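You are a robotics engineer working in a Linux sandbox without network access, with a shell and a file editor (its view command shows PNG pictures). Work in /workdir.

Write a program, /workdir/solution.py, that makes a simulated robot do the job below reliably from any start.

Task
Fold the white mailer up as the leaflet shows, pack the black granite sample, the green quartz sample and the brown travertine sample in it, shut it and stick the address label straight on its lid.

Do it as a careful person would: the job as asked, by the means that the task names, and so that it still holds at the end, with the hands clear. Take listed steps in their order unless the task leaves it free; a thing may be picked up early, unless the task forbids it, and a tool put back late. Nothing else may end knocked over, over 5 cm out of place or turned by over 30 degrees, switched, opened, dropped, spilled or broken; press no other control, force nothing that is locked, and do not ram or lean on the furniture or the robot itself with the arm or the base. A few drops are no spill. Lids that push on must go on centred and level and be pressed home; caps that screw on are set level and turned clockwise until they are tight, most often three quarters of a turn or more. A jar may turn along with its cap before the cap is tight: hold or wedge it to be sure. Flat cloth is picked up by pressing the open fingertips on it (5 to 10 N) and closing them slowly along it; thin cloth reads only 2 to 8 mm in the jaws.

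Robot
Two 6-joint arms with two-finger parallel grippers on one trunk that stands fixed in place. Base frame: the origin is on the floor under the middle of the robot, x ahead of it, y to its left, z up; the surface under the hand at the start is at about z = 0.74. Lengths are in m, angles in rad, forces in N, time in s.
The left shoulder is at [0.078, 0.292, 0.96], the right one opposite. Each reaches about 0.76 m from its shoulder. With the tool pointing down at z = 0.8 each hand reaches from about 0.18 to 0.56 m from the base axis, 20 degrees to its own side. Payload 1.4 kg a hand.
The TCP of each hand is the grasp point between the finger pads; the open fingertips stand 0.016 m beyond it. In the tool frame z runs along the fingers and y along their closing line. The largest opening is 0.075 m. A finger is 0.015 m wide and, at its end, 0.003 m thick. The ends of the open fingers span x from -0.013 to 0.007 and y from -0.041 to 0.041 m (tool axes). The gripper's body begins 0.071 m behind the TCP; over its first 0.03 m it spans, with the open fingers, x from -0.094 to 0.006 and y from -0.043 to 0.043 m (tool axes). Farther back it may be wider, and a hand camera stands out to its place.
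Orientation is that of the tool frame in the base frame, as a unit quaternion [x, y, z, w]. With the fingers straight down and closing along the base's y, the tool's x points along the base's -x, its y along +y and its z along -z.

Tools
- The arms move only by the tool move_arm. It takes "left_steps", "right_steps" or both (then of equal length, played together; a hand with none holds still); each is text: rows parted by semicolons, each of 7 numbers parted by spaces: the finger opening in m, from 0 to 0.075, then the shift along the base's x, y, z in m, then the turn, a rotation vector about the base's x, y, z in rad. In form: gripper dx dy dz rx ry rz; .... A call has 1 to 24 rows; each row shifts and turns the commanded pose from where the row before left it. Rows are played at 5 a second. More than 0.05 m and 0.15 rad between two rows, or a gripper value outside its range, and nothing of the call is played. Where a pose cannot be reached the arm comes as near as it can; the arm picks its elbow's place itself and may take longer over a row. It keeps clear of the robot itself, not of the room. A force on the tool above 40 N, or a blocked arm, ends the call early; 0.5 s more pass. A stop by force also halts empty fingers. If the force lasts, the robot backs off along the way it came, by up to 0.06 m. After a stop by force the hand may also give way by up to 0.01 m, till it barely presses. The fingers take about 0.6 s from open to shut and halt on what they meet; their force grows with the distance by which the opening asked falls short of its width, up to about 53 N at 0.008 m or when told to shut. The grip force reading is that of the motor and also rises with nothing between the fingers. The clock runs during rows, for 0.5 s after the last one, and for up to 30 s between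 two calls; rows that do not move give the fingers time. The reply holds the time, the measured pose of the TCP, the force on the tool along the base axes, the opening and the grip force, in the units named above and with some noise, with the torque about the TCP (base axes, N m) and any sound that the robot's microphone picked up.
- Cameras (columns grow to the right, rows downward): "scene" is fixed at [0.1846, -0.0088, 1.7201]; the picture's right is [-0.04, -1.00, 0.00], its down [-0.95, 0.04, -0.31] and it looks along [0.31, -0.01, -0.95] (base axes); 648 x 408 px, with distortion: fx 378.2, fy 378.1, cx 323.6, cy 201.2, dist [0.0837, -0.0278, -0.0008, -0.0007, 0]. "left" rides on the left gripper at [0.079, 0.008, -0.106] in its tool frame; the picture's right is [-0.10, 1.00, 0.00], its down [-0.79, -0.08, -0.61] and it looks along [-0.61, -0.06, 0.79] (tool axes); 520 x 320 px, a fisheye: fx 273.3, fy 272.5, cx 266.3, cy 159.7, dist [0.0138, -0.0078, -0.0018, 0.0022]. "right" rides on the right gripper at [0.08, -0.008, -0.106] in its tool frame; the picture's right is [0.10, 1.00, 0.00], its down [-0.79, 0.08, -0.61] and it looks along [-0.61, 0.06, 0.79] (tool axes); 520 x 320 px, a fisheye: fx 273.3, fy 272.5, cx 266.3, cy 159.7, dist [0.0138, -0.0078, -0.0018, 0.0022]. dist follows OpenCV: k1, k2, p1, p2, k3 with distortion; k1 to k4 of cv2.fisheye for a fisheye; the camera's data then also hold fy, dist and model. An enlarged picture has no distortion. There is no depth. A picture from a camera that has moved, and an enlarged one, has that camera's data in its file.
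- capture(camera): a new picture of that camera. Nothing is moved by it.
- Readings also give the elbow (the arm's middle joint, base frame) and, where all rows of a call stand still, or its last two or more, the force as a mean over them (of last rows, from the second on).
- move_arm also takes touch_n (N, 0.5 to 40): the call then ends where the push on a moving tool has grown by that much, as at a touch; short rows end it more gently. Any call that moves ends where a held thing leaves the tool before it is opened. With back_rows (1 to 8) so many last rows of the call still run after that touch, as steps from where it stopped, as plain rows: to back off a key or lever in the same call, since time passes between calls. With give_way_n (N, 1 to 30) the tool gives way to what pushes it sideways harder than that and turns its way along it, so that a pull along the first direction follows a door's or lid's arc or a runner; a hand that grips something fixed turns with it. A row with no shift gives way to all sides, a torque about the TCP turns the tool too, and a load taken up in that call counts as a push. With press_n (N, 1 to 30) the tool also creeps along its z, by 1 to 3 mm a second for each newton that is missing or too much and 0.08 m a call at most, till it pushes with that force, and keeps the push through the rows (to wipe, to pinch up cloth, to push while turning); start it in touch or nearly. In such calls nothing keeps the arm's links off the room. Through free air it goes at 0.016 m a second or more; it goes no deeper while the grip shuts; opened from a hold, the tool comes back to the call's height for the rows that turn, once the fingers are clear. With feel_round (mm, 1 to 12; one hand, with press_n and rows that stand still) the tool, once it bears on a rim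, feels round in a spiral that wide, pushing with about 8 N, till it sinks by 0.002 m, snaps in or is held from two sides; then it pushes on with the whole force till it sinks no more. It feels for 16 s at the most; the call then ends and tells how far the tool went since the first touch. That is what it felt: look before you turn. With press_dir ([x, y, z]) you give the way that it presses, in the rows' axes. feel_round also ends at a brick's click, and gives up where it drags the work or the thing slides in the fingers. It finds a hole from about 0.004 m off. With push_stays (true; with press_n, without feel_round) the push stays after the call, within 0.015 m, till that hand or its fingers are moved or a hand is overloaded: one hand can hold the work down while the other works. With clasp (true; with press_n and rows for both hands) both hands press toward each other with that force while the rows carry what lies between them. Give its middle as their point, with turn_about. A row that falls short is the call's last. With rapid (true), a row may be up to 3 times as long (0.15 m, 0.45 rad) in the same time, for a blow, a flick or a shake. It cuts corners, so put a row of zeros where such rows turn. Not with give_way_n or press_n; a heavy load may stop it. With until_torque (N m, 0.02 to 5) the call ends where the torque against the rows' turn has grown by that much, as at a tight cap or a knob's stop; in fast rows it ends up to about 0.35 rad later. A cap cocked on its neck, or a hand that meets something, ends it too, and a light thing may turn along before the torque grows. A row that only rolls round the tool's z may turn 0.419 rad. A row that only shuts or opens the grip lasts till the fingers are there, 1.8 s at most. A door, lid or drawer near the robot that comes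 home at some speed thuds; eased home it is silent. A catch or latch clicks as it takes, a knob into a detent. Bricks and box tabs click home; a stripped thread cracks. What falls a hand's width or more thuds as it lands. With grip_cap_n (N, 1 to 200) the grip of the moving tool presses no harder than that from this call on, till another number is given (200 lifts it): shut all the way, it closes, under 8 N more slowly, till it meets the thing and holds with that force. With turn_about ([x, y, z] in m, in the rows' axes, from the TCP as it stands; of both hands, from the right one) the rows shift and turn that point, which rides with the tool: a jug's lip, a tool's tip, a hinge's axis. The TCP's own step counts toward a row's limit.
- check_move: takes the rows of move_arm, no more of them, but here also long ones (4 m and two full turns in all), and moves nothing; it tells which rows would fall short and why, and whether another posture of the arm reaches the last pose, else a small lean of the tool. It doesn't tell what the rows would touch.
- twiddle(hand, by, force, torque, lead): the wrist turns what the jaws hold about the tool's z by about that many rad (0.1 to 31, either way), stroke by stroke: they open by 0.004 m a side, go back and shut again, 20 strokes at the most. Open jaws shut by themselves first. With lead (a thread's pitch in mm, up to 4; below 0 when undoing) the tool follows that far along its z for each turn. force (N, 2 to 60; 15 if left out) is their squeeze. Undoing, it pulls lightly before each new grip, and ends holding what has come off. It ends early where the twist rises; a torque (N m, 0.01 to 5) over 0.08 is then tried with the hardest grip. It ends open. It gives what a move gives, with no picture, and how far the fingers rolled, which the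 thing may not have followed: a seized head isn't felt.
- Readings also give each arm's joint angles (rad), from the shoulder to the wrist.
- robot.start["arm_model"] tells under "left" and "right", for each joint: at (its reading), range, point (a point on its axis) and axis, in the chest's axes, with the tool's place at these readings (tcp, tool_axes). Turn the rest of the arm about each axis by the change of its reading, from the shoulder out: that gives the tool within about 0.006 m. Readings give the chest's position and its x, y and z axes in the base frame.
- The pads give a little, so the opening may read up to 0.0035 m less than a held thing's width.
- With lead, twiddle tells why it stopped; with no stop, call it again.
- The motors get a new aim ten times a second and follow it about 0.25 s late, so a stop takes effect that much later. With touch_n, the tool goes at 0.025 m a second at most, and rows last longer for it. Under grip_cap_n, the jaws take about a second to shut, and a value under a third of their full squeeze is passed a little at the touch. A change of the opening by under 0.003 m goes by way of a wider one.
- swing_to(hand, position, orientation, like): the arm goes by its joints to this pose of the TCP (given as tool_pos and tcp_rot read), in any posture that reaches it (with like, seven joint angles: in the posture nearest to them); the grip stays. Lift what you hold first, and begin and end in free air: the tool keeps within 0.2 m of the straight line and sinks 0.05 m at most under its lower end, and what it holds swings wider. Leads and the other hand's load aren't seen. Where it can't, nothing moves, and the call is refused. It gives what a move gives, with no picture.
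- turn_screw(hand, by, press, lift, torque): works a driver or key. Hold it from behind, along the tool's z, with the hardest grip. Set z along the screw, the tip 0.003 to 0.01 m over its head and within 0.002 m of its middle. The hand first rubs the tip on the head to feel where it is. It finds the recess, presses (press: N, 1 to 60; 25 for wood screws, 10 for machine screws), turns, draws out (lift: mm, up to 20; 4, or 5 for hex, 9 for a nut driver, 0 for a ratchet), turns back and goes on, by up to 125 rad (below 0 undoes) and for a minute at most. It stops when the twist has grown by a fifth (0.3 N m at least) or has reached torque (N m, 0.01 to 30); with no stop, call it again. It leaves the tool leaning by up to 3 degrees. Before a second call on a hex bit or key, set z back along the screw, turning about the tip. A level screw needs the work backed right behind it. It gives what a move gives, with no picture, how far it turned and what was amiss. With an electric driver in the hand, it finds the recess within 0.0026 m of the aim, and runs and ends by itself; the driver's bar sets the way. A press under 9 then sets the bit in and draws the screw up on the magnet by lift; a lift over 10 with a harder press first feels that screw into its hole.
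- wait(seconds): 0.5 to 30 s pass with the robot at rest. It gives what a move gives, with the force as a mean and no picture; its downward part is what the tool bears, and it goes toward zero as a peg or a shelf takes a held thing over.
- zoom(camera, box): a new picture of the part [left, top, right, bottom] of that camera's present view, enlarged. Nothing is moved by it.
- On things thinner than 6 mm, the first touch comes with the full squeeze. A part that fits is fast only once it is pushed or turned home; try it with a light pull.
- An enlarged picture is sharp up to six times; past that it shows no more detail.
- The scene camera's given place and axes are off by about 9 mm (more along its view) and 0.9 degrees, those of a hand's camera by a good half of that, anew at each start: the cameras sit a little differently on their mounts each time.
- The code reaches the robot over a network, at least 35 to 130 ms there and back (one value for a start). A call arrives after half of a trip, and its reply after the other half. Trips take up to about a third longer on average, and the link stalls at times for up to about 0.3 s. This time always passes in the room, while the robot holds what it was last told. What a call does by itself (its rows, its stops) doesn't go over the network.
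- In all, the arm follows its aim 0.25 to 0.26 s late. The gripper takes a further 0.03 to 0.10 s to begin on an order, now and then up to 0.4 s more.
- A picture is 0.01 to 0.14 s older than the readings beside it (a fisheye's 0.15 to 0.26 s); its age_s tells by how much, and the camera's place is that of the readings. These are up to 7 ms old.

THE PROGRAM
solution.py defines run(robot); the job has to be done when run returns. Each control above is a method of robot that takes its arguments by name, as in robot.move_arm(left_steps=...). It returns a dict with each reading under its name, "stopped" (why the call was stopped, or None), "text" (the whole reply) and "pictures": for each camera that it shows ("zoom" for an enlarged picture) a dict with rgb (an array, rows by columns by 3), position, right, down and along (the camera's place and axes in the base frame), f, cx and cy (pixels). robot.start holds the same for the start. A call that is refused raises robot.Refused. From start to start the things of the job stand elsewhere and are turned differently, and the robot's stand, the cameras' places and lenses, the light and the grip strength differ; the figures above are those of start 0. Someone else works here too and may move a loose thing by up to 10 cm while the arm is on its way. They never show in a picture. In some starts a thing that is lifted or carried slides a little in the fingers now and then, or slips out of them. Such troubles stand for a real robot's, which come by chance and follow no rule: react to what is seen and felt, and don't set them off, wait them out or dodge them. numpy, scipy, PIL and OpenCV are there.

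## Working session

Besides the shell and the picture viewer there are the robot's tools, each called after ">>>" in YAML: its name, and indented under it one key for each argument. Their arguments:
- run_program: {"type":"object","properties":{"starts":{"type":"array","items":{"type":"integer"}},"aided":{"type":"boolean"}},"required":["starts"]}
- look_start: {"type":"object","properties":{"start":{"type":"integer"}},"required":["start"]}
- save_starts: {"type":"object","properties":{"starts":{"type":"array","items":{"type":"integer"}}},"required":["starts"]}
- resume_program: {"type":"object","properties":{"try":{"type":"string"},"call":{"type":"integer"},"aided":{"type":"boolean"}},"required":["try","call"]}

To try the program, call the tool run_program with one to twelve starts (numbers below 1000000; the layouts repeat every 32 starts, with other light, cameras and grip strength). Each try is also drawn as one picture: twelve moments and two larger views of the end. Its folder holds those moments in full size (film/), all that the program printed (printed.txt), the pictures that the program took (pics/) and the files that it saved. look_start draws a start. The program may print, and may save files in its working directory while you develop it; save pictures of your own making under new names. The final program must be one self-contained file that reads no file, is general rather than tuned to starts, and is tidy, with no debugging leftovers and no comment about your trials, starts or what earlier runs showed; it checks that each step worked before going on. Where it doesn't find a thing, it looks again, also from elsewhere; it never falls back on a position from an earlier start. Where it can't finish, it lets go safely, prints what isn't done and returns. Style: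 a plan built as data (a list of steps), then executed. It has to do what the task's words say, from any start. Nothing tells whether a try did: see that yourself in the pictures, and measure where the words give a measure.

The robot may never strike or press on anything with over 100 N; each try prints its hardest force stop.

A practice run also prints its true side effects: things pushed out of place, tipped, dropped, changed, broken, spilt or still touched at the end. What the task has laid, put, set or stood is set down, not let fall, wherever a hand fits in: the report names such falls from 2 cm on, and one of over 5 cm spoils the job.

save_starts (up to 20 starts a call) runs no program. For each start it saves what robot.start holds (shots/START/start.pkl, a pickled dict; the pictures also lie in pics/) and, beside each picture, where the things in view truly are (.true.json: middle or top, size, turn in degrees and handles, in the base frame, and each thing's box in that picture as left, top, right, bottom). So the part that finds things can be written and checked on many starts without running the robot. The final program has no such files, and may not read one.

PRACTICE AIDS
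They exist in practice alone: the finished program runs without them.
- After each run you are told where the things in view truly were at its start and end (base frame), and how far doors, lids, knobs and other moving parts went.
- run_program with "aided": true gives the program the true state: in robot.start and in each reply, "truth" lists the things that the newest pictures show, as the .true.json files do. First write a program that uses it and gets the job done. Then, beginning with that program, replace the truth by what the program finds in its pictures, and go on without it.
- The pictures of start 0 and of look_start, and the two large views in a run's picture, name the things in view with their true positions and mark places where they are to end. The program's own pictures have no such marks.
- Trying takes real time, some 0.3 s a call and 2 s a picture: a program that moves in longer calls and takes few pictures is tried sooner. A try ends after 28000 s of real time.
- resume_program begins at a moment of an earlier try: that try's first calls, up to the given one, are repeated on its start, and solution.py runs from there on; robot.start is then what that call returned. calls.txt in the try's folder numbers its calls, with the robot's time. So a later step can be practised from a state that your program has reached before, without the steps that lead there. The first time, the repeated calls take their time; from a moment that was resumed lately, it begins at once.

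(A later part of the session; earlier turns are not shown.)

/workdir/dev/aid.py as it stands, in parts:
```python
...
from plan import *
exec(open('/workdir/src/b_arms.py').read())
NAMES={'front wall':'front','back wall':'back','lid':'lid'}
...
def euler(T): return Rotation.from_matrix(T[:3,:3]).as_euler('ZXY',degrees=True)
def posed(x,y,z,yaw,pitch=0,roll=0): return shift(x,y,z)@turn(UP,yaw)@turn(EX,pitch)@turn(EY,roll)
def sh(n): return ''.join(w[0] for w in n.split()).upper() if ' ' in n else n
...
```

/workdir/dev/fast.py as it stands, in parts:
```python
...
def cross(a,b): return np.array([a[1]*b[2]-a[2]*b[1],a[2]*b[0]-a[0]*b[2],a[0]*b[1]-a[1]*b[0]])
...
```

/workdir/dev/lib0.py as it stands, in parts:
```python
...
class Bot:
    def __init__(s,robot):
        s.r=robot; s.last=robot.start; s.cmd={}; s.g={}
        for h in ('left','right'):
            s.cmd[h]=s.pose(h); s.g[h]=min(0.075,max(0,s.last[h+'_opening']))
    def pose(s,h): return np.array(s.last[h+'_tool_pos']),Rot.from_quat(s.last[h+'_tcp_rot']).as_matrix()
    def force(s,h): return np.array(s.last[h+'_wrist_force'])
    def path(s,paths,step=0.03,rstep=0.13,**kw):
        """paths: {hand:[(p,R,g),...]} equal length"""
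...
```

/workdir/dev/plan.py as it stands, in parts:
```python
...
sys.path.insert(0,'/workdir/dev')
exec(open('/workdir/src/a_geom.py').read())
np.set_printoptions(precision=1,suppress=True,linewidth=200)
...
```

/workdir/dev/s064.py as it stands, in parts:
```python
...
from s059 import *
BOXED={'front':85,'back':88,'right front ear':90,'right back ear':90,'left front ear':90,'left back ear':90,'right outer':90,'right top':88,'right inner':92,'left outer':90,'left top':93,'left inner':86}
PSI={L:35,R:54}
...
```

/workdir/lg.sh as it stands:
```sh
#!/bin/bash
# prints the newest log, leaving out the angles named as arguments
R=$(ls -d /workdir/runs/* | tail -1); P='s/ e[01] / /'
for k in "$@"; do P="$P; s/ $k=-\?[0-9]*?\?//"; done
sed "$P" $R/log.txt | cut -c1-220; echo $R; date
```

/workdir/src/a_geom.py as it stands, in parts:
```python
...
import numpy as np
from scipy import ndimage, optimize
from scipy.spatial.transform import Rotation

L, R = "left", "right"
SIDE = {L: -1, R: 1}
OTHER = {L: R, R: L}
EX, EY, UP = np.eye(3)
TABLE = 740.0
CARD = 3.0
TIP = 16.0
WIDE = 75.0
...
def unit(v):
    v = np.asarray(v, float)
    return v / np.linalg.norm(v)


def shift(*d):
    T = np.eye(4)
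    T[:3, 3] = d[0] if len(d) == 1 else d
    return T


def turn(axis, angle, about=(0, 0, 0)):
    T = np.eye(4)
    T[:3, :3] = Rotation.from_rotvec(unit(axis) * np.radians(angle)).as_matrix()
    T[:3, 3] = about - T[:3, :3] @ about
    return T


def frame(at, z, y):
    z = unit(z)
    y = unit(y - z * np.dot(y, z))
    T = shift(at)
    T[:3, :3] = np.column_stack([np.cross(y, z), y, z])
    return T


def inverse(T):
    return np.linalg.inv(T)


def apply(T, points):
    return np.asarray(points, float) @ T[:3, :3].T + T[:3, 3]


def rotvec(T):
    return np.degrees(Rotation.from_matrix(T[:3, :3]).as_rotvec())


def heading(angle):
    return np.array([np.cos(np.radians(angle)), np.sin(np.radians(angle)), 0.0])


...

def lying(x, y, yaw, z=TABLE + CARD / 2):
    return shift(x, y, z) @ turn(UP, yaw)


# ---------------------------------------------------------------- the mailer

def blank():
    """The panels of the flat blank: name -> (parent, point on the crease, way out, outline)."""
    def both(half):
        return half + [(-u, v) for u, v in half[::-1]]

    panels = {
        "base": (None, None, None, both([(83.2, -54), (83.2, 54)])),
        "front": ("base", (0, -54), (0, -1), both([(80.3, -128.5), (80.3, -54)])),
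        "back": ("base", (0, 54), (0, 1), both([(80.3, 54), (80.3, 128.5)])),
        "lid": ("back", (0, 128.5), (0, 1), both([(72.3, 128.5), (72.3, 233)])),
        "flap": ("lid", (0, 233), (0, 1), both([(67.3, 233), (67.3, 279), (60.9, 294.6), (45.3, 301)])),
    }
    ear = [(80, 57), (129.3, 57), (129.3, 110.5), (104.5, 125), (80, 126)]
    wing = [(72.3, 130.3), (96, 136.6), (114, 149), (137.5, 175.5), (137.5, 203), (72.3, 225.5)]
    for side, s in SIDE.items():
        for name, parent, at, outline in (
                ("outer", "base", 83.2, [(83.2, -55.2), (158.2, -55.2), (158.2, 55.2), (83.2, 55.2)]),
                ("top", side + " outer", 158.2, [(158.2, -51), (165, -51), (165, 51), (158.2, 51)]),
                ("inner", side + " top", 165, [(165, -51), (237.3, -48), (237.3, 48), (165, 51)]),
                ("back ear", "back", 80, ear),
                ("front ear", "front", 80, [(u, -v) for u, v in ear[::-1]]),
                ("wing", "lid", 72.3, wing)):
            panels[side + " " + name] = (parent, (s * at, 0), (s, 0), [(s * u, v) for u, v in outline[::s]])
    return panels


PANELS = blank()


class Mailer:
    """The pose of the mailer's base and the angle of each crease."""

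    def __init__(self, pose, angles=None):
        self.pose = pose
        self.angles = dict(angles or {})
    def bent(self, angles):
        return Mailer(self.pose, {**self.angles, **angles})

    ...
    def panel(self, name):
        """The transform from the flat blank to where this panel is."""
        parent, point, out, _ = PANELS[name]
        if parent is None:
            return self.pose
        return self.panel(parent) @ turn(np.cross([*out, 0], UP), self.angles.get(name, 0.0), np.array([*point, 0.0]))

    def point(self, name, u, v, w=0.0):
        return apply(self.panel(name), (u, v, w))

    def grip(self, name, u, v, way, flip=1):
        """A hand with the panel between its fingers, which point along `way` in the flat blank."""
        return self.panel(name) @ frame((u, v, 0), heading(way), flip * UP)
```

```bash
cd /workdir; cp src/b_arms.py dev/b_old.py; sed -i "s#/workdir/src/b_arms.py#/workdir/dev/b_old.py#" dev/aid.py; cp src/a_geom.py dev/a_old.py; sed -i "s#/workdir/src/a_geom.py#/workdir/dev/a_old.py#" dev/plan.py
python3 - <<'E'
s=open('/workdir/src/a_geom.py').read()
s=s.replace("from scipy import ndimage, optimize\nfrom scipy.spatial.transform import Rotation","from scipy import ndimage, optimize\nfrom scipy.spatial import cKDTree\nfrom scipy.spatial.transform import Rotation")
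s=s.replace('''def lying(x, y, yaw, z=TABLE + CARD / 2):
    return shift(x, y, z) @ turn(UP, yaw)
''','''def lying(x, y, yaw, z=TABLE + CARD / 2):
    return shift(x, y, z) @ turn(UP, yaw)


def posed(x, y, z, yaw, pitch=0, roll=0):
    return lying(x, y, yaw, z) @ turn(EX, pitch) @ turn(EY, roll)


def blend(A, B, share):
    T = np.eye(4)
    T[:3, :3] = Rotation.from_rotvec(np.radians(rotvec(B @ inverse(A))) * share).as_matrix() @ A[:3, :3]
    T[:3, 3] = A[:3, 3] + (B - A)[:3, 3] * share
    return T


def sided(hand, T):
    """A pose given for the right hand in the mailer's frame, mirrored if it is for the left."""
    return T if hand == R else np.diag([-1, 1, 1, 1.0]) @ T @ np.diag([1, -1, 1, 1.0])


def tool(at, out, ahead, spin):
    """A right hand that leans outward and toward +v; at spin 0 its jaws close along u, at 90 along v."""
    z = -unit([np.tan(np.radians(out)), np.tan(np.radians(ahead)), 1])
    return frame(at, z, np.cross(z, heading(spin - 90)))


def along_outline(outline, step):
    corners = np.array(outline, float)
    points = [np.linspace(a, b, max(1, int(np.linalg.norm(b - a) / step)), endpoint=False)
              for a, b in zip(corners, np.roll(corners, -1, 0))]
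    return np.pad(np.vstack(points), ((0, 0), (0, 1)))


def inside(outline, points, rim=0.0):
    """Which points lie within a convex outline that runs anticlockwise."""
    corners = np.array(outline, float)
    sides = np.roll(corners, -1, 0) - corners
    normals = np.c_[sides[:, 1], -sides[:, 0]] / np.linalg.norm(sides, axis=1)[:, None]
    return (points[..., :2] @ normals.T - (corners * normals).sum(1)).max(-1) < rim


def over_outline(outline, step):
    low, high = np.min(outline, 0), np.max(outline, 0)
    grid = np.mgrid[low[0]:high[0]:step, low[1]:high[1]:step, :1].reshape(3, -1).T
    return np.vstack([grid[inside(outline, grid, -2)], along_outline(outline, step)])


def rectangle(a, b):
    return [(a / 2, -b / 2), (a / 2, b / 2), (-a / 2, b / 2), (-a / 2, -b / 2)]


def block_points(T, size):
    """Points on the top and the sides of a block, whose pose is that of the middle of its foot."""
    outline = rectangle(*size[:2])
    rings = [along_outline(outline, 10) + (0, 0, z) for z in np.arange(0, size[2], 10)]
    return apply(T, np.vstack(rings + [over_outline(outline, 10) + (0, 0, size[2])]))
''')
s=s.replace('''PANELS = blank()
''','''PANELS = blank()
PANEL_POINTS = {name: over_outline(panel[3], 10) for name, panel in PANELS.items()}
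''')
s+='''
    def points(self, without=()):
        return np.vstack([apply(self.panel(name), P) for name, P in PANEL_POINTS.items() if name not in without])
'''
open('/workdir/src/a_geom.py','w').write(s)
E
cat > src/b_arms.py <<'E'


# ---------------------------------------------------------------- the arms

SHOULDER = {L: np.array([60.0, 300, 960]), R: np.array([60.0, -300, 960])}
UPPER_ARM, FOREARM, WRIST_LINK = 264.0, np.array([245.0, 60.0]), 74.0
WRIST = np.array([-44.0, 0, -182.3])
JOINT_MIDDLE, JOINT_SWAY = np.array([0, 15, 88.5, 0, 0, 0]), np.array([170, 103, 86.5, 88, 88, 118])
CHEST_X, CHEST_Z = 168.0, 875.0

# Balls that cover a finger (y from its inner face), the rest of the hand and the arm's links.
FINGER_BALLS = np.array([(0, 1, -5, 6), (-2, 3, -16, 8), (-14, 3, -16, 7), (-4, 5, -30, 10), (-26, 5, -30, 10), (-8, 9, -46, 14),
                         (-42, 9, -46, 14), (-10, 13, -62, 16), (-44, 13, -62, 16), (-78, 13, -64, 16)], float)
HAND_BALLS = np.array([(x, y, -92, 24) for x in (-18, -44, -70) for y in (-22, 22)]
                      + [(20, 0, -135, 15), (52, 0, -135, 15), (86, 0, -131, 22), (-44, 0, -130, 36), (-44, 0, -160, 36)], float)
LINK_RADII = np.array([35, 35, 34, 36] + [41] * 6 + [43] * 2, float)
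RADII = np.r_[FINGER_BALLS[:, 3], FINGER_BALLS[:, 3], HAND_BALLS[:, 3], LINK_RADII]
FINGERS = 2 * len(FINGER_BALLS)
GUARD = np.where(np.arange(len(RADII)) >= len(RADII) - len(LINK_RADII) - 2, 12.0, 0.0)


class Trouble(Exception):
    """A step did not work out."""


def joints_for(hand, T):
    """The arm's joint angles (rad) for hand poses, and how many degrees they keep from their ends."""
    wrist = T[..., :3, :3] @ WRIST + T[..., :3, 3] - SHOULDER[hand]
    swing = np.arctan2(wrist[..., 1], wrist[..., 0])
    out = np.stack([np.cos(swing), np.sin(swing), 0 * swing], -1)
    x, z = T[..., :3, 0], T[..., :3, 2]
    sideways = np.arcsin(np.clip(np.sum(z * np.cross(UP, out), -1), -1, 1))
    pitch = np.arctan2(-z[..., 2], np.sum(z * out, -1))
    top = np.sin(pitch)[..., None] * out + np.cos(pitch)[..., None] * UP
    roll = np.arctan2(np.sum(np.cross(x, top) * z, -1), -np.sum(x * top, -1))
    radius = np.sum(wrist * out, -1)
    far, high = radius - 20 - WRIST_LINK * np.cos(pitch), wrist[..., 2] + WRIST_LINK * np.sin(pitch)
    span, lower = np.hypot(far, high), np.linalg.norm(FOREARM)
    lift = np.arctan2(far, high) - np.arccos(np.clip((UPPER_ARM ** 2 + span ** 2 - lower ** 2) / (2 * UPPER_ARM * span), -1, 1))
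    slope = np.arctan2(UPPER_ARM * np.cos(lift) - high, far - UPPER_ARM * np.sin(lift)) + np.arctan2(FOREARM[1], FOREARM[0])
    q = np.stack([swing, lift, slope - lift + np.pi / 2, pitch - slope, sideways, roll], -1)
    spare = (JOINT_SWAY - np.abs(np.degrees(q) - JOINT_MIDDLE)).min(-1)
    return q, np.minimum(spare, np.minimum(UPPER_ARM + lower - 8 - span, radius - 110) / 2)


def arm_at(hand, q):
    """The hand's poses for joint angles, and the middles of the balls that cover the links."""
    q = np.moveaxis(q, -1, 0)[..., None]
    out = np.cos(q[0]) * EX + np.sin(q[0]) * EY

    def axes(slope):
        return np.cos(slope) * out - np.sin(slope) * UP, np.sin(slope) * out + np.cos(slope) * UP

    slope = q[1] + q[2] - np.pi / 2
    along, top = axes(slope + q[3])
    shoulder = SHOULDER[hand] + 20 * out
    elbow = shoulder + UPPER_ARM * axes(q[1])[1]
    knuckle = elbow + FOREARM[0] * axes(slope)[0] + FOREARM[1] * axes(slope)[1]
    wrist = knuckle + WRIST_LINK * along
    z = np.cos(q[4]) * along + np.sin(q[4]) * np.cross(UP, out)
    x = np.sin(q[5]) * np.cross(top, z) - np.cos(q[5]) * top
    T = np.zeros(x.shape[:-1] + (4, 4))
    T[..., :3, :] = np.stack([x, np.cross(z, x), z, wrist - WRIST[0] * x - WRIST[2] * z], -1)
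    T[..., 3, 3] = 1
    links = [wrist, wrist + 40 * top, (wrist + knuckle) / 2, knuckle] + [elbow + (knuckle - elbow) * t for t in np.arange(6) / 6]
    return T, np.stack(links + [shoulder + (elbow - shoulder) * t for t in (0.4, 0.7)], -2)


def balls_at(hand, q, gap):
    T, links = arm_at(hand, q)
    finger = FINGER_BALLS[:, :3] + (0, gap / 2, 0)
    local = np.vstack([finger, finger * (1, -1, 1), HAND_BALLS[:, :3]])
    return np.concatenate([local @ np.swapaxes(T[..., :3, :3], -1, -2) + T[..., None, :3, 3], links], -2)


class Room:
    """What an arm has to keep clear of: the table, the chest, points on things and the other arm."""

    def __init__(self, points, other=None):
        self.tree = cKDTree(points)
        self.other = other

    def clearance(self, balls):
        """The free space round each ball."""
        fixed = np.minimum(balls[..., 2] - TABLE, np.maximum(balls[..., 0] - CHEST_X, balls[..., 2] - CHEST_Z) + RADII / 3)
        free = np.minimum(fixed, self.tree.query(balls, distance_upper_bound=90)[0])
        if self.other is not None:
            squares = (balls ** 2).sum(-1)[..., None] + (self.other ** 2).sum(-1) - 2 * balls @ self.other.T
            free = np.minimum(free, (np.sqrt(np.abs(squares)) - RADII - GUARD).min(-1) - GUARD)
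        return free - RADII

    def route(self, hand, start, goal, gap):
        """Joint angles to go through, bent away from all that is near the straight way."""
        def ways(bends, count):
            t = np.linspace(0, 1, count)[:, None]
            shapes = np.stack([np.interp(t[:, 0], np.linspace(0, 1, 5), row) for row in np.eye(5)[1:4]], 1)
            q = start + t * (goal - start) + shapes @ bends
            limit = np.maximum(np.radians(JOINT_SWAY - 4), np.abs(start + t * (goal - start) - np.radians(JOINT_MIDDLE)))
            return np.radians(JOINT_MIDDLE) + np.clip(q - np.radians(JOINT_MIDDLE), -limit, limit)

        def judge(bends, count):
            balls = balls_at(hand, ways(bends, count), gap)
            free = self.clearance(balls).min(-1)
            steps = np.linalg.norm(np.diff(balls[..., :-len(LINK_RADII), :], axis=-3), axis=-1).max(-1)
            danger = np.exp(np.minimum((24 - np.minimum(free[..., 1:], free[..., :-1] + steps) + steps / 4) / 5, 12))
            return (steps * (1 + danger)).sum(-1), free, steps.sum(-1)

        rng = np.random.default_rng(0)
        best = np.zeros((3, 6))
        count = int(np.clip(judge(best, 12)[2] / 12, 8, 48))
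        cost, free, _ = judge(best, count)
        wanted = min(22, free[0] - 3, free[-1] - 3)
        for spread in (0.1, 0.3, 0.5, 0.2, 0.4, 0.1, 0.2, 0.1, 0.05, 0.3, 0.1, 0.05):
            if free.min() >= wanted and np.mean(free > 20) > 0.6 or free.min() >= wanted and spread == 0.05:
                break
            tries = best + spread * (rng.normal(size=(40, 1, 6)) * [[0.7], [1], [0.7]] + rng.normal(size=(40, 3, 6)) / 2) * [0.5, 0.7, 0.7, 1, 1, 1]
            costs, frees, _ = judge(tries, count)
            if costs.min() < cost:
                best, cost, free = tries[costs.argmin()], costs.min(), frees[costs.argmin()]
        if free.min() < min(wanted, 4) - 3:
            raise Trouble("the %s hand has no free way" % hand)
        return ways(best, 13 if best.any() else 2 + int(np.abs(goal - start).max() / 0.25))[1:]


class Arms:
    """Moves the hands through poses and keeps track of what they were last told."""

    def __init__(self, robot):
        self.robot = robot
        self.reply = robot.start
        self.heard = ""
        self.carrying = False
        self.aim = {hand: self.pose(hand) for hand in SIDE}
        self.gap = {hand: min(WIDE, self.opening(hand)) for hand in SIDE}

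    def pose(self, hand):
        T = shift(1000 * np.array(self.reply[hand + "_tool_pos"]))
        T[:3, :3] = Rotation.from_quat(self.reply[hand + "_tcp_rot"]).as_matrix()
        return T @ shift(0, 0, TIP)

    def opening(self, hand):
        return 1000 * self.reply[hand + "_opening"]

    def force(self, hand):
        return np.array(self.reply[hand + "_wrist_force"])

    def balls(self, hand):
        return balls_at(hand, joints_for(hand, self.pose(hand))[0], self.gap[hand])

    def _rows(self, paths, gaps, step):
        """The rows of move_arm for these poses, and for each row the number of the pose it leads to."""
        rows, leads_to = {hand: [] for hand in paths}, []
        for i in range(len(next(iter(paths.values())))):
            legs = {}
            for hand, poses in paths.items():
                a, b = (T @ shift(0, 0, -TIP) for T in (poses[i - 1] if i else self.aim[hand], poses[i]))
                legs[hand] = np.r_[(b - a)[:3, 3] / 1000, np.radians(rotvec(b @ inverse(a)))]
            size = max(max(np.linalg.norm(leg[:3]) * 1000, np.linalg.norm(leg[3:]) * 220) for leg in legs.values())
            count = max(1, int(np.ceil(size / step)))
            leads_to += [i] * count
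            for hand, leg in legs.items():
                rows[hand] += [" ".join("%.6f" % x for x in (gaps[hand][i] / 1000, *leg / count))] * count
        return rows, leads_to

    def move(self, paths, gaps=None, step=30, **options):
        """Runs the hands through their lists of poses; True where a touch ended it."""
        gaps = {hand: np.broadcast_to((gaps or {}).get(hand, self.gap[hand]), len(poses)) for hand, poses in paths.items()}
        rows, leads_to = self._rows(paths, gaps, step)
        self.gap.update({hand: gaps[hand][-1] for hand in paths})
        fell_short = False
        for first in range(0, len(leads_to), 24):
            self.reply = self.robot.move_arm(**{hand + "_steps": ";".join(rows[hand][first:first + 24]) for hand in rows}, **options)
            self.heard += self.reply["text"]
            why = self.reply["stopped"]
            misses = re.findall(r"short by ([\d.]+) m and ([\d.]+) rad", self.reply["text"])
            fell_short = fell_short or bool(misses)
            out_of_reach = any(float(far) > 0.02 or float(angle) > 0.2 for far, angle in misses)
            if why or out_of_reach:
                self.unload(*paths)
                if why and "left the tool" in why and not self.carrying:
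                    row = re.search(r"row (\d+)", why)
                    rest = leads_to[min(first + (int(row.group(1)) if row else 1), len(leads_to)) - 1]
                    return self.move({hand: paths[hand][rest:] for hand in paths}, {hand: gaps[hand][rest:] for hand in paths}, step, **options)
                if out_of_reach or "touch_n" not in options:
                    raise Trouble(why or "a pose is out of reach")
                return True
        self.aim.update({hand: self.pose(hand) if fell_short else poses[-1] for hand, poses in paths.items()})
        return False

    def go(self, hand, *poses, gap=None, **options):
        return self.move({hand: poses}, None if gap is None else {hand: gap}, **options)

    def back_off(self, hand, distance, **options):
        self.go(hand, self.aim[hand] @ shift(0, 0, -distance), **options)

    def lift(self, hand, height, **options):
        return self.go(hand, shift(0, 0, height) @ self.aim[hand], **options)

    def travel(self, hand, T, things, gap=None):
        """Goes through free air, round the things and the other arm."""
        gap = self.gap[hand] if gap is None else gap
        goal, spare = joints_for(hand, T)
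        if spare < -3:
            raise Trouble("the %s hand cannot take a pose" % hand)
        self.unload(hand)
        way = Room(things, self.balls(OTHER[hand])).route(hand, joints_for(hand, self.aim[hand])[0], goal, max(gap, self.gap[hand]))
        self.go(hand, *arm_at(hand, way)[0], gap=gap)

    def jaws(self, hand, gap, **options):
        self.go(hand, *[self.aim[hand]] * 3, gap=gap, **options)

    def settle(self, goals):
        """Makes up for what the soft joints fall short of the goals."""
        self.unload(*goals)
        self.move({hand: [T] for hand, T in goals.items()})

    def unload(self, *hands):
        """Takes the places of hands that bear nothing as what they were told."""
        self.aim.update({hand: self.pose(hand) for hand in hands})

    def touch(self, hand, depth, force=7):
        """Lowers a hand till it meets something."""
        return self.lift(hand, -depth, touch_n=force)

    def press(self, hand, force):
        """Lets a hand that touches something bear down on it from now on."""
        self.go(hand, *[self.aim[hand]] * 8, press_n=force, press_dir=[0, 0, -1], push_stays=True)
        self.unload(hand)

    def wait(self, seconds):
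        self.reply = self.robot.wait(seconds=seconds)
        self.heard += self.reply["text"]
E
cat > dev/n.py <<'E'
import sys,glob,pickle,json,time
for _f in sorted(glob.glob('/workdir/src/[a-y]_*.py')): exec(compile(open(_f).read(),_f,'exec'))
np.set_printoptions(precision=1,suppress=True,linewidth=200)
_s=open('/workdir/dev/aid.py').read(); _s=_s[_s.index('NAMES='):].replace('def posed','def _posed')
exec(_s)
BOXED={'front':85,'back':88,'right front ear':90,'right back ear':90,'left front ear':90,'left back ear':90,'right outer':90,'right top':88,'right inner':92,'left outer':90,'left top':93,'left inner':86}
def down(x,y,z): return frame((x,y,z),-UP,EY)
E
cat > /tmp/t.py <<'E'
import sys; sys.path.insert(0,'/workdir/dev')
from n import *
M=Mailer(posed(426,-69,741.5,-95),{**BOXED,'lid':29,'left wing':87,'right wing':87,'flap':33})
for n,p in PANELS.items(): assert inside(p[3],np.mean(p[3],0)),n
A=M.grip('flap',38,258,270,1)@shift(0,0,-55); B=down(330,-330,950)
q0,s=joints_for(R,A); print(s,np.abs(arm_at(R,q0)[0]-A).max())
q1,_=joints_for(R,B)
O=balls_at(L,joints_for(L,M.pose@sided(L,tool((25,10,150),42,0,90)))[0],0)
room=Room(M.points(),O); print(len(M.points()))
for g in (B,M.pose@tool((0,0,10),0,-30,0)@shift(0,0,-250),M.pose@tool((20,120,150),45,0,90)):
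    q1,s=joints_for(R,g); t=time.time(); w=room.route(R,q0,q1,40); print(s,time.time()-t,len(w),room.clearance(balls_at(R,w,40)).min(-1),room.clearance(balls_at(R,np.linspace(q0,q1,13),40)).min(-1))
E
python3 /tmp/t.py
```

```text
36.44502174999174 2.2737367544323206e-13
1554
14.960155046295156 0.1112067699432373 12 [ 33.   36.1  37.3  46.8  52.6 104.  116.5 132.6 143.4 144.8 149.9 158. ] [ 21.2  15.4   8.4   0.7  -2.4   7.8  20.3  38.6  62.4 129.  154.9 160.7 158. ]
30.07874391865129 0.014705896377563477 12 [20.6 23.2 29.8 35.8 43.1 50.2 53.2 58.2 63.6 59.  55.7 53.7] [21.2 18.  15.7 14.9 16.2 19.7 25.1 31.9 39.8 48.2 49.4 51.  53.7]
17.108416870009762 0.1374661922454834 12 [ 47.5 135.3 157.4 157.6 157.8 157.9 160.7 161.9 161.4 155.9 144.6  32.4] [ 21.2  14.8   1.7 -17.5 -27.7 -40.7 -51.7 -38.8 -35.8 -24.1  -6.   10.6  32.4]
```

```bash
cd /workdir; python3 - <<'E'
s=open('src/b_arms.py').read()
a=s.index("        for spread in (0.1, 0.3"); b=s.index("        if free.min() < min(wanted, 4)")
s=s[:a]+'''        straight = free.min() >= wanted and (np.mean(free > 20) > 0.6 or count < 12)
        for spread in () if straight else (0.1, 0.3, 0.15, 0.5, 0.2, 0.1, 0.35, 0.15, 0.08, 0.1, 0.05, 0.05):
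            noise = (rng.normal(size=(40, 1, 6)) * [[0.7], [1], [0.7]] + rng.normal(size=(40, 3, 6)) / 2) * [0.5, 0.7, 0.7, 1, 1, 1]
            tries = best * rng.uniform(0.6, 1.05, (40, 1, 1)) + spread * noise
            costs, frees, _ = judge(tries, count)
            if costs.min() < cost:
                best, cost, free = tries[costs.argmin()], costs.min(), frees[costs.argmin()]
'''+s[b:]
open('src/b_arms.py','w').write(s)
E
python3 /tmp/t.py
cat > dev/s071.py <<'E'
import sys; sys.path.insert(0,'/workdir/dev')
from n import *
def wedge(M,la,f,s,r,out=42,u=-15,wa=4,wb=4,open_to=None,slope=None):
    m=M.bent({'lid':la,'flap':f}); A=m.point('lid',u,128.5+s,-wa); B=m.point('flap',u,233+r,-wb)
    if open_to: B=A+open_to*M.pose[:3,:3]@[0,-np.cos(np.radians(slope)),np.sin(np.radians(slope))]
    y=unit(B-A); U=M.pose[:3,0]; d=np.cross(U,y); z=np.cos(np.radians(out))*d*np.sign(-d[2])+np.sin(np.radians(out))*U
    T=frame((A+B)/2,z,y)
    if T[:3,0]@U>0: T=frame((A+B)/2,z,-y)
    return T,min(75,np.linalg.norm(B-A))
WEDGE=[(46,25,82,52),(46,40,84,55),(46,55,84,55),(46,70,80,54),(46,85,76,53),(46,100,72,51),(46,112,70,50),(46,120,70,49),(52,120,70,48),(58,116,70,46),(63,112,70,43)]
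def shutlid(D,la=28,peak=62):
    a=D.a; M=D.M()
    def G(f,la=la): return M.bent({'lid':la,'flap':f}).grip('flap',38,233+25,270,1)
    a.aim[R]=G(0)
    a.go(R,*[shift(0,0,-3)@G(f) for f in (10,20,30,40,50,peak)],step=12); D.box('twist'); a.wait(5)
    a.go(R,*[shift(0,0,-3)@G(f) for f in (53,44,36)],step=12); M=D.M(); D.box('back'); D.hand(R)
    S,g=wedge(M,29,40,82,55,open_to=2,slope=0,u=-20); U=shift(25,0,5)@S; a.travel(L,U,M.points(),g); a.settle({L:U}); a.go(L,S); D.box('L on lid'); D.hand(L)
    a.jaws(R,30); D.box('open'); a.back_off(R,55); D.box('back'); a.travel(R,down(330,-330,950),D.M().points()); D.box('twisted')
    for l in (38,46):
        T,g=wedge(M,l,40,80,55,open_to=2,slope=8,u=-15); a.go(L,T,step=6); D.box('lid %d'%l)
    a.go(L,*[wedge(M,46,40,82,55,open_to=x,slope=s_)[0] for x,s_ in ((10,20),(25,28),(50,28))],gap=[10,25,50],step=8); D.box('opened')
    for x in WEDGE:
        T,g=wedge(M,*x); a.go(L,T,gap=g,step=6); D.box(str(x)); D.hand(L)
    for la,sl in ((66,-3),(74,0),(82,3),(87,5)):
        T,g=wedge(M,la,90,72,40,open_to=75,slope=sl); a.go(L,T,gap=g,step=6); D.box(str(la))
    D.hand(L); a.touch(L,25,9); D.box('touch'); D.hand(L); a.press(L,14); D.box('pressed'); a.wait(8)
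    a.lift(L,60,step=6); D.box('off'); a.wait(5); D.box('later')
E
cat > solution.py <<'E'
import sys; sys.path.insert(0,'/workdir/dev')
from s071 import *
@guarded
def run(D):
    a=D.a; D.T.M=M=Mailer(posed(426,-69,741.5,-95),{**BOXED,'lid':29,'left wing':87,'right wing':87}); a.gap[L]=24; a.gap[R]=0
    shutlid(D); a.travel(L,down(300,300,950),D.M().points()); D.r.capture(camera='scene')
E
```

```text
36.44502174999174 2.2737367544323206e-13
1554
14.960155046295156 0.49944591522216797 12 [ 30.8  49.1  74.8  72.9  72.6  69.7  56.4  59.2 100.2 135.4 161.  158. ] [ 21.2  15.4   8.4   0.7  -2.4   7.8  20.3  38.6  62.4 129.  154.9 160.7 158. ]
30.07874391865129 0.18696188926696777 12 [28.  37.2 48.2 47.2 47.4 49.1 52.4 56.8 59.6 57.5 55.  53.7] [21.2 18.  15.7 14.9 16.2 19.7 25.1 31.9 39.8 48.2 49.4 51.  53.7]
17.108416870009762 0.45595598220825195 12 [28.5 46.4 70.8 47.  44.  55.6 50.6 48.6 66.4 48.2 36.7 32.4] [ 21.2  14.8   1.7 -17.5 -27.7 -40.7 -51.7 -38.8 -35.8 -24.1  -6.   10.6  32.4]
```

>>> resume_program:
  try: "064_start12"
  call: 314
  aided: true

```text
start 12: the program ran to its end; ended at 661 s after 34 calls; force stops 0; side effects: none; picture: runs/071_start12/film.png
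truly, at the start (base frame, m): white mailer middle [0.388, -0.075, 0.741], turned -77.0 degrees; black granite sample middle [0.343, 0.238, 0.748], turned 100.0 degrees; white mailer inside top [0.392, -0.074, 0.743], turned -77.0 degrees; green quartz sample middle [0.49, 0.26, 0.748], turned -29.0 degrees; brown travertine sample middle [0.6, 0.201, 0.748], turned 55.0 degrees; address label middle [0.621, -0.328, 0.8], turned -96.0 degrees; white mailer front wall middle [0.299, -0.095, 0.741], turned to -0.0 degrees (shut 90.0, open 0.0); white mailer left inner wall middle [0.342, 0.122, 0.741], turned to 0.0 degrees (shut 90.0, open 0.0); white mailer left wall top middle [0.351, 0.083, 0.741], turned to 0.0 degrees (shut 90.0, open 0.0); white mailer right front ear middle [0.323, -0.197, 0.741], turned to -0.0 degrees (shut 90.0, open 0.0); white mailer left front ear middle [0.277, 0.006, 0.741], turned to -0.0 degrees (shut 90.0, open 0.0); white mailer left outer wall middle [0.361, 0.043, 0.741], turned to -0.0 degrees (shut 90.0, open 0.0); white mailer right outer wall middle [0.415, -0.193, 0.741], turned to -0.0 degrees (shut 90.0, open 0.0); white mailer left back ear middle [0.452, 0.047, 0.741], turned to 0.0 degrees (shut 90.0, open 0.0); white mailer back wall middle [0.477, -0.054, 0.741], turned to -0.0 degrees (shut 90.0, open 0.0); white mailer right wall top middle [0.424, -0.233, 0.741], turned to 0.0 degrees (shut 90.0, open 0.0)
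truly, at the end (base frame, m): white mailer middle [0.315, -0.094, 0.741], turned -52.0 degrees; black granite sample middle [0.316, -0.087, 0.751], turned 127.0 degrees; white mailer inside top [0.318, -0.092, 0.743], turned -52.0 degrees; green quartz sample middle [0.32, -0.086, 0.767], turned -53.0 degrees; brown travertine sample middle [0.326, -0.082, 0.783], turned 128.0 degrees; address label middle [0.621, -0.328, 0.8], turned -96.0 degrees; white mailer right lid wing middle [0.37, -0.148, 0.856], turned to 81.6 degrees (shut 90.0, open 0.0); white mailer right wall top middle [0.365, -0.157, 0.816], turned to 90.6 degrees (shut 90.0, open 0.0); white mailer tuck flap middle [0.309, -0.099, 0.937], turned to 32.2 degrees (shut 90.0, open 0.0); white mailer right front ear middle [0.339, -0.178, 0.78], turned to 89.4 degrees (shut 90.0, open 0.0); white mailer right outer wall middle [0.367, -0.16, 0.779], turned to 89.6 degrees (shut 90.0, open 0.0); white mailer right inner wall middle [0.363, -0.154, 0.78], turned to 88.8 degrees (shut 90.0, open 0.0); white mailer lid middle [0.343, -0.072, 0.866], turned to 18.1 degrees (shut 90.0, open 0.0); white mailer front wall middle [0.27, -0.13, 0.778], turned to 85.0 degrees (shut 90.0, open 0.0); white mailer left lid wing middle [0.273, -0.005, 0.861], turned to 30.7 degrees (shut 90.0, open 0.0); white mailer back wall middle [0.357, -0.061, 0.779], turned to 91.0 degrees (shut 90.0, open 0.0)
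truly, parts that move: white mailer front wall turns from 90 (shut) to 0 (open) degrees: -0 at the start, -0 to 85.2 on the way, 85 at the end; white mailer left inner wall turns from 90 (shut) to 0 (open) degrees: 0 at the start, 0 to 86.6 on the way, 86.6 at the end; white mailer left wall top turns from 90 (shut) to 0 (open) degrees: 0 at the start, 0 to 92.9 on the way, 92.8 at the end; white mailer right front ear turns from 90 (shut) to 0 (open) degrees: -0 at the start, -0 to 89.4 on the way, 89.4 at the end; white mailer left front ear turns from 90 (shut) to 0 (open) degrees: -0 at the start, -0 to 89.5 on the way, 89.5 at the end; white mailer left outer wall turns from 90 (shut) to 0 (open) degrees: -0 at the start, -0 to 89.7 on the way, 89.7 at the end; white mailer right outer wall turns from 90 (shut) to 0 (open) degrees: -0 at the start, -0 to 89.6 on the way, 89.6 at the end; white mailer left back ear turns from 90 (shut) to 0 (open) degrees: 0 at the start, 0 to 0 on the way, 0 at the end
```

```bash
cd /workdir; ./lg.sh RBE RFE RI RO RT LBE LFE LI LO LT
```

```text
   twist t=582 (430 -69 742) (-95 0 0) back=88? flap=62 front=85 LW=86 lid=29 RW=86
   back t=590 (430 -69 742) (-95 0 0) back=88? flap=36 front=85 LW=86 lid=29 RW=87
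 R (414 -108 927) d (3 -2 9) (-3 -2 1) F (-0 1 2) g2.2
   L on lid t=598 (430 -69 742) (-95 0 0) back=88 flap=36 front=85? LW=86 lid=29 RW=86
 L (458 -50 891) d (5 1 0) (-0 -1 -0) F (6 -2 1) g1.9
   open t=600 (430 -69 742) (-95 0 0) back=88 flap=34 front=85? LW=86 lid=29 RW=86
   back t=600 (430 -69 742) (-95 0 0) back=88 flap=34 front=85? LW=86 lid=29 RW=86
   twisted t=605 (430 -69 742) (-95 0 0) e2 back=88 flap=34 front=85? LW=86 lid=29 RW=86
   lid 38 t=607 (423 -70 742) (-93 0 0) back=88 flap=34 front=85? LW=85 lid=28 RW=86
   lid 46 t=608 (423 -70 742) (-93 0 0) back=88 flap=34 front=85? LW=86 lid=30 RW=87
   opened t=611 (373 -75 742) (-73 0 0) back=88 flap=33 front=85? LW=52 lid=22 RW=82
   (46, 25, 82, 52) t=612 (356 -75 742) (-65 0 0) back=88 flap=33 front=85? LW=52 lid=20 RW=81
 L (405 -51 891) d (4 0 -4) (-1 -3 0) F (8 -3 1) g74.8
   (46, 40, 84, 55) t=615 (351 -76 742) (-63 0 0) back=88 flap=33 front=85? LW=51 lid=22 RW=82
 L (401 -53 891) d (4 -2 1) (-2 -3 0) F (5 -1 2) g74.8
   (46, 55, 84, 55) t=617 (346 -78 742) (-61 0 0) back=88 flap=33 front=85? LW=50 lid=22 RW=82
 L (403 -51 881) d (6 0 -2) (-1 -3 0) F (2 0 1) g74.8
   (46, 70, 80, 54) t=619 (345 -78 742) (-61 0 0) e2 back=88 flap=33 front=85? LW=50 lid=22 RW=82
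 L (407 -51 874) d (7 0 -1) (-1 -3 0) F (4 0 -0) g70.7
   (46, 85, 76, 53) t=620 (345 -78 742) (-61 0 0) back=88 flap=33 front=85? LW=50 lid=22 RW=82
 L (411 -52 868) d (6 -0 1) (-1 -3 0) F (5 -1 2) g67.5
   (46, 100, 72, 51) t=622 (345 -78 742) (-61 0 0) back=88 flap=33 front=85? LW=50 lid=22 RW=83
 L (418 -55 865) d (7 -3 4) (-2 -3 0) F (3 0 5) g61.3
   (46, 112, 70, 50) t=623 (345 -78 742) (-61 0 0) back=89 flap=33 front=85? LW=49 lid=23 RW=83
 L (426 -58 867) d (9 -5 9) (-3 -4 0) F (4 2 6) g55.1
   (46, 120, 70, 49) t=625 (345 -78 742) (-61 0 0) back=89 flap=33 front=85? LW=47 lid=24 RW=84
 L (430 -60 870) d (10 -7 13) (-4 -4 0) F (3 2 7) g49.7
   (52, 120, 70, 48) t=626 (345 -79 742) (-61 0 0) back=89 flap=33 front=85? LW=41 lid=26 RW=85
 L (431 -65 876) d (15 -13 25) (-6 -5 1) F (2 5 14) g49.4
   (58, 116, 70, 46) t=627 (345 -79 742) (-61 0 0) back=90 flap=33 front=85? LW=34 lid=29 RW=87
 L (427 -69 876) d (16 -17 32) (-7 -6 1) F (2 5 14) g49.1
   (63, 112, 70, 43) t=628 (345 -79 742) (-61 0 0) e2 back=90 flap=33 front=85? LW=27 lid=32 RW=88
 L (423 -71 871) d (15 -19 32) (-8 -6 1) F (3 -1 10) g49.4
   66 t=633 (331 -81 742) (-55 0 0) back=91 flap=32 front=85? LW=31 lid=23 RW=85
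   74 t=634 (327 -83 742) (-54 0 0) e2 back=91 flap=32 front=85? LW=31 lid=23 RW=85
   82 t=635 (324 -85 742) (-52 0 0) e2 back=91 flap=32 front=85? LW=31 lid=23 RW=85
   87 t=636 (324 -85 742) (-52 0 0) back=91 flap=32? front=85? LW=31 lid=25 RW=86
 L (386 -50 832) d (7 -0 3) (-1 -4 0) F (2 3 5) g74.8
   touch t=638 (317 -92 742) (-52 0 0) back=91 flap=32? front=85? LW=31 lid=19 RW=82
 L (386 -53 826) d (0 0 0) (0 0 -0) F (-1 1 -1) g75.1
   pressed t=640 (316 -94 742) (-52 0 0) back=91 flap=32? front=85? LW=31 lid=19 RW=82
   off t=651 (315 -94 742) (-52 0 0) e2 back=91 flap=32 front=85? LW=31 lid=18 RW=82
   later t=657 (315 -94 742) (-52 0 0) e2 back=91 flap=32 front=85? LW=31 lid=18 RW=82
/workdir/runs/071_start12
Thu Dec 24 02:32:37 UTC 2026
```

```bash
cd /workdir; python3 - <<'E'
s=open('src/b_arms.py').read()
s=s.replace('''    def go(self, hand''','''    def follow(self, paths, gaps=None, slack=15, step=10, **options):
        """Like move, but at each pose makes up for what the soft joints fall short, by `slack` at most."""
        lead = {hand: np.zeros((2, 3)) for hand in paths}
        for i in range(len(next(iter(paths.values())))):
            for _ in range(3):
                self.move({hand: [poses[i]] for hand, poses in paths.items()}, gaps and {hand: gaps[hand][i] for hand in gaps}, step, **options)
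                most = 0
                for hand, poses in paths.items():
                    now = self.pose(hand)
                    wish = lead[hand] + [(poses[i] - now)[:3, 3], 3 * rotvec(poses[i] @ inverse(now))]
                    more = wish * np.minimum(1, slack / (np.linalg.norm(wish, axis=1, keepdims=True) + 1e-9)) - lead[hand]
                    lead[hand] += more
                    self.aim[hand] = shift(-more[0]) @ turn(more[1] + 1e-9, -np.linalg.norm(more[1]) / 3, poses[i][:3, 3]) @ self.aim[hand]
                    most = max(most, np.linalg.norm(more[0]))
                if most < 2.5:
                    break

    def go(self, hand''')
open('src/b_arms.py','w').write(s)
s=open('dev/s071.py').read()
s=s[:s.index('def shutlid')]+'''def shutlid(D,la=28,peak=62):
    a=D.a; M=D.M()
    def G(f,la=la): return M.bent({'lid':la,'flap':f}).grip('flap',38,233+25,270,1)
    a.aim[R]=G(0)
    a.follow({R:[G(f) for f in (15,30,45,peak)]}); D.box('twist'); a.wait(5)
    for f,l in ((53,34),(46,40),(38,46)):
        a.follow({R:[G(f,l)]}); D.box('closer'); D.hand(R)
    M=D.M(); S,g=wedge(M,45,40,82,55,open_to=2,slope=8,u=-20); U=shift(15,0,15)@S; a.travel(L,U,M.points(),g); a.follow({L:[U,S]}); D.box('L on lid'); D.hand(L)
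    a.jaws(R,30); D.box('open'); a.back_off(R,55); D.box('back'); a.travel(R,down(330,-330,950),D.M().points()); D.box('twisted')
    a.go(L,*[wedge(M,45,40,82,55,open_to=x,slope=s_)[0] for x,s_ in ((10,20),(25,28),(50,28))],gap=[10,25,50],step=8); D.box('opened')
    for x in WEDGE:
        T,g=wedge(M,*x); a.follow({L:[T]},{L:[g]},slack=8); D.box(str(x)); D.hand(L)
    for la,sl in ((66,-3),(74,0),(82,3),(87,5)):
        T,g=wedge(M,la,90,72,40,open_to=75,slope=sl); a.go(L,T,gap=g,step=6); D.box(str(la))
    D.hand(L); a.touch(L,25,9); D.box('touch'); D.hand(L); a.press(L,14); D.box('pressed'); a.wait(8)
    a.lift(L,60,step=6); D.box('off'); a.wait(5); D.box('later')
'''
open('dev/s071.py','w').write(s)
E
```

```text
(no output)
```

>>> resume_program:
  try: "064_start12"
  call: 314
  aided: true

```text
start 12: the program ran to its end; ended at 675 s after 57 calls; force stops 0; side effects: none; picture: runs/072_start12/film.png
truly, at the start (base frame, m): white mailer middle [0.388, -0.075, 0.741], turned -77.0 degrees; black granite sample middle [0.343, 0.238, 0.748], turned 100.0 degrees; white mailer inside top [0.392, -0.074, 0.743], turned -77.0 degrees; green quartz sample middle [0.49, 0.26, 0.748], turned -29.0 degrees; brown travertine sample middle [0.6, 0.201, 0.748], turned 55.0 degrees; address label middle [0.621, -0.328, 0.8], turned -96.0 degrees; white mailer front wall middle [0.299, -0.095, 0.741], turned to -0.0 degrees (shut 90.0, open 0.0); white mailer left inner wall middle [0.342, 0.122, 0.741], turned to 0.0 degrees (shut 90.0, open 0.0); white mailer left wall top middle [0.351, 0.083, 0.741], turned to 0.0 degrees (shut 90.0, open 0.0); white mailer right front ear middle [0.323, -0.197, 0.741], turned to -0.0 degrees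 (shut 90.0, open 0.0); white mailer left front ear middle [0.277, 0.006, 0.741], turned to -0.0 degrees (shut 90.0, open 0.0); white mailer left outer wall middle [0.361, 0.043, 0.741], turned to -0.0 degrees (shut 90.0, open 0.0); white mailer right outer wall middle [0.415, -0.193, 0.741], turned to -0.0 degrees (shut 90.0, open 0.0); white mailer left back ear middle [0.452, 0.047, 0.741], turned to 0.0 degrees (shut 90.0, open 0.0); white mailer back wall middle [0.477, -0.054, 0.741], turned to -0.0 degrees (shut 90.0, open 0.0); white mailer right wall top middle [0.424, -0.233, 0.741], turned to 0.0 degrees (shut 90.0, open 0.0)
truly, at the end (base frame, m): white mailer middle [0.492, -0.074, 0.741], turned -107.0 degrees; green quartz sample middle [0.493, -0.072, 0.767], turned -106.0 degrees; address label middle [0.621, -0.328, 0.8], turned -96.0 degrees; white mailer right wall top middle [0.469, -0.151, 0.817], turned to 88.1 degrees (shut 90.0, open 0.0); white mailer right lid wing middle [0.468, -0.142, 0.8], turned to 89.0 degrees (shut 90.0, open 0.0); white mailer right front ear middle [0.441, -0.142, 0.777], turned to 89.5 degrees (shut 90.0, open 0.0); white mailer right outer wall middle [0.468, -0.154, 0.779], turned to 89.6 degrees (shut 90.0, open 0.0); white mailer tuck flap middle [0.414, -0.05, 0.826], turned to 34.5 degrees (shut 90.0, open 0.0); white mailer lid middle [0.493, -0.074, 0.828], turned to 76.7 degrees (shut 90.0, open 0.0); white mailer front wall middle [0.441, -0.058, 0.779], turned to 91.0 degrees (shut 90.0, open 0.0); label feeder middle [0.656, -0.332, 0.77], turned -96.0 degrees; white mailer left front ear middle [0.487, 0.011, 0.777], turned to 89.5 degrees (shut 90.0, open 0.0); white mailer left wall top middle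 [0.515, 0.003, 0.816], turned to 93.6 degrees (shut 90.0, open 0.0); white mailer left lid wing middle [0.509, -0.003, 0.8], turned to 89.0 degrees (shut 90.0, open 0.0); white mailer left outer wall middle [0.516, 0.006, 0.779], turned to 89.7 degrees (shut 90.0, open 0.0)
truly, parts that move: white mailer front wall turns from 90 (shut) to 0 (open) degrees: -0 at the start, -0 to 91 on the way, 91 at the end; white mailer left inner wall turns from 90 (shut) to 0 (open) degrees: 0 at the start, 0 to 85.8 on the way, 85.8 at the end; white mailer left wall top turns from 90 (shut) to 0 (open) degrees: 0 at the start, 0 to 94.9 on the way, 93.6 at the end; white mailer right front ear turns from 90 (shut) to 0 (open) degrees: -0 at the start, -0 to 89.5 on the way, 89.5 at the end; white mailer left front ear turns from 90 (shut) to 0 (open) degrees: -0 at the start, -0 to 89.5 on the way, 89.5 at the end; white mailer left outer wall turns from 90 (shut) to 0 (open) degrees: -0 at the start, -0 to 89.7 on the way, 89.7 at the end; white mailer right outer wall turns from 90 (shut) to 0 (open) degrees: -0 at the start, -0 to 89.6 on the way, 89.6 at the end; white mailer left back ear turns from 90 (shut) to 0 (open) degrees: 0 at the start, 0 to 0 on the way, 0 at the end
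```

```bash
cd /workdir; ./lg.sh RBE RFE RI RO RT LBE LFE LI LO LT back
```

```text
   twist t=589 (430 -71 742) (-94 0 0) flap=60 front=85 LW=86 lid=30 RW=87
   closer t=597 (431 -66 751) (-95 -10 0) flap=40 front=85 LW=88 lid=55 RW=89
 R (398 -106 901) d (0 0 0) (0 0 0) F (-3 -1 4) g2.2
   closer t=600 (443 -63 744) (-94 -1 1) flap=34 front=85 LW=88 lid=50 RW=88
 R (390 -103 898) d (0 0 0) (0 -0 -0) F (0 -1 -1) g2.2
   closer t=601 (438 -58 745) (-94 -0 2) flap=31 front=85 LW=88 lid=52 RW=88
 R (382 -101 895) d (0 0 0) (0 0 0) F (1 -2 5) g2.2
   L on lid t=609 (438 -58 746) (-94 0 2) flap=31 front=85 LW=88 lid=52 RW=88
 L (442 -44 882) d (0 0 0) (0 0 0) F (6 -3 0) g1.9
   open t=611 (438 -59 742) (-94 0 0) flap=32 front=85 LW=88 lid=46 RW=88
   back t=612 (438 -59 742) (-94 0 0) flap=34 front=85 LW=88 lid=46 RW=88
   twisted t=619 (438 -59 742) (-94 0 0) flap=34 front=85 LW=88 lid=46 RW=88
   opened t=622 (431 -57 742) (-91 0 0) flap=33 front=85 LW=88 lid=46 RW=88
   (46, 25, 82, 52) t=624 (431 -57 742) (-91 0 0) flap=34 front=85 LW=88 lid=43 RW=88
 L (409 -46 900) d (0 0 0) (-0 -3 0) F (-3 2 -0) g74.5
   (46, 40, 84, 55) t=625 (431 -57 742) (-91 0 0) flap=40 front=85 LW=88 lid=45 RW=88
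 L (405 -47 895) d (0 0 0) (0 -0 0) F (4 -2 2) g74.5
   (46, 55, 84, 55) t=628 (431 -57 742) (-91 0 0) flap=49 front=85 LW=88 lid=48 RW=88
 L (403 -46 886) d (0 0 0) (0 0 0) F (2 -2 2) g74.5
   (46, 70, 80, 54) t=630 (438 -58 742) (-93 0 0) flap=60 front=85 LW=88 lid=51 RW=88
 L (409 -46 879) d (0 0 0) (0 0 0) F (1 -3 3) g71.0
   (46, 85, 76, 53) t=632 (449 -60 742) (-96 0 0) flap=60 front=85 LW=89 lid=58 RW=89
 L (415 -46 872) d (0 0 0) (0 0 0) F (1 -1 1) g67.8
   (46, 100, 72, 51) t=635 (463 -65 742) (-98 0 0) flap=55 front=85 LW=89 lid=62 RW=89
 L (423 -47 868) d (0 -0 0) (0 -0 0) F (1 -1 1) g61.0
   (46, 112, 70, 50) t=636 (467 -66 742) (-99 0 0) flap=57 front=85 LW=89 lid=66 RW=89
 L (423 -46 861) d (0 0 0) (0 0 0) F (-0 -2 1) g55.1
   (46, 120, 70, 49) t=638 (479 -69 742) (-104 0 0) flap=54 front=85 LW=89 lid=68 RW=89
 L (431 -46 861) d (0 0 0) (0 0 0) F (-2 1 -0) g50.2
   (52, 120, 70, 48) t=640 (479 -69 742) (-104 0 0) flap=52 front=85 LW=89 lid=72 RW=89
 L (426 -45 855) d (0 0 0) (0 0 0) F (2 -0 2) g50.0
   (58, 116, 70, 46) t=641 (479 -69 742) (-104 0 0) flap=48 front=85 LW=89 lid=75 RW=89
 L (421 -47 849) d (0 0 0) (0 -0 0) F (-2 4 2) g50.0
   (63, 112, 70, 43) t=642 (479 -69 742) (-104 0 0) flap=46 front=85 LW=89 lid=77 RW=89
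 L (417 -45 844) d (0 -0 0) (0 -0 0) F (-3 1 1) g50.0
   66 t=647 (479 -69 742) (-104 0 0) flap=34 front=85 LW=89 lid=74 RW=89
   74 t=648 (479 -69 742) (-104 0 0) flap=34 front=85 LW=89 lid=79 RW=89?
   82 t=649 (479 -69 742) (-104 0 0) flap=34 front=85 LW=89 lid=84 RW=89?
   87 t=650 (479 -69 742) (-104 0 0) flap=34 front=85 LW=89 lid=85 RW=89?
 L (383 -43 832) d (-4 -1 -1) (-0 1 -0) F (-1 -0 2) g74.8
   touch t=652 (479 -69 742) (-104 0 0) flap=42 front=87 LW=89 lid=85 RW=89?
 L (376 -47 828) d (0 0 0) (-0 0 0) F (0 1 2) g74.8
   pressed t=654 (481 -71 742) (-105 0 0) flap=57 front=91 LW=89 lid=86 RW=89
   off t=665 (492 -74 742) (-107 0 0) flap=34 front=91 LW=89 lid=77 RW=89
   later t=671 (492 -74 742) (-107 0 0) flap=34 front=91 LW=89 lid=77 RW=89
/workdir/runs/072_start12
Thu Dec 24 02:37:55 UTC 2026
```

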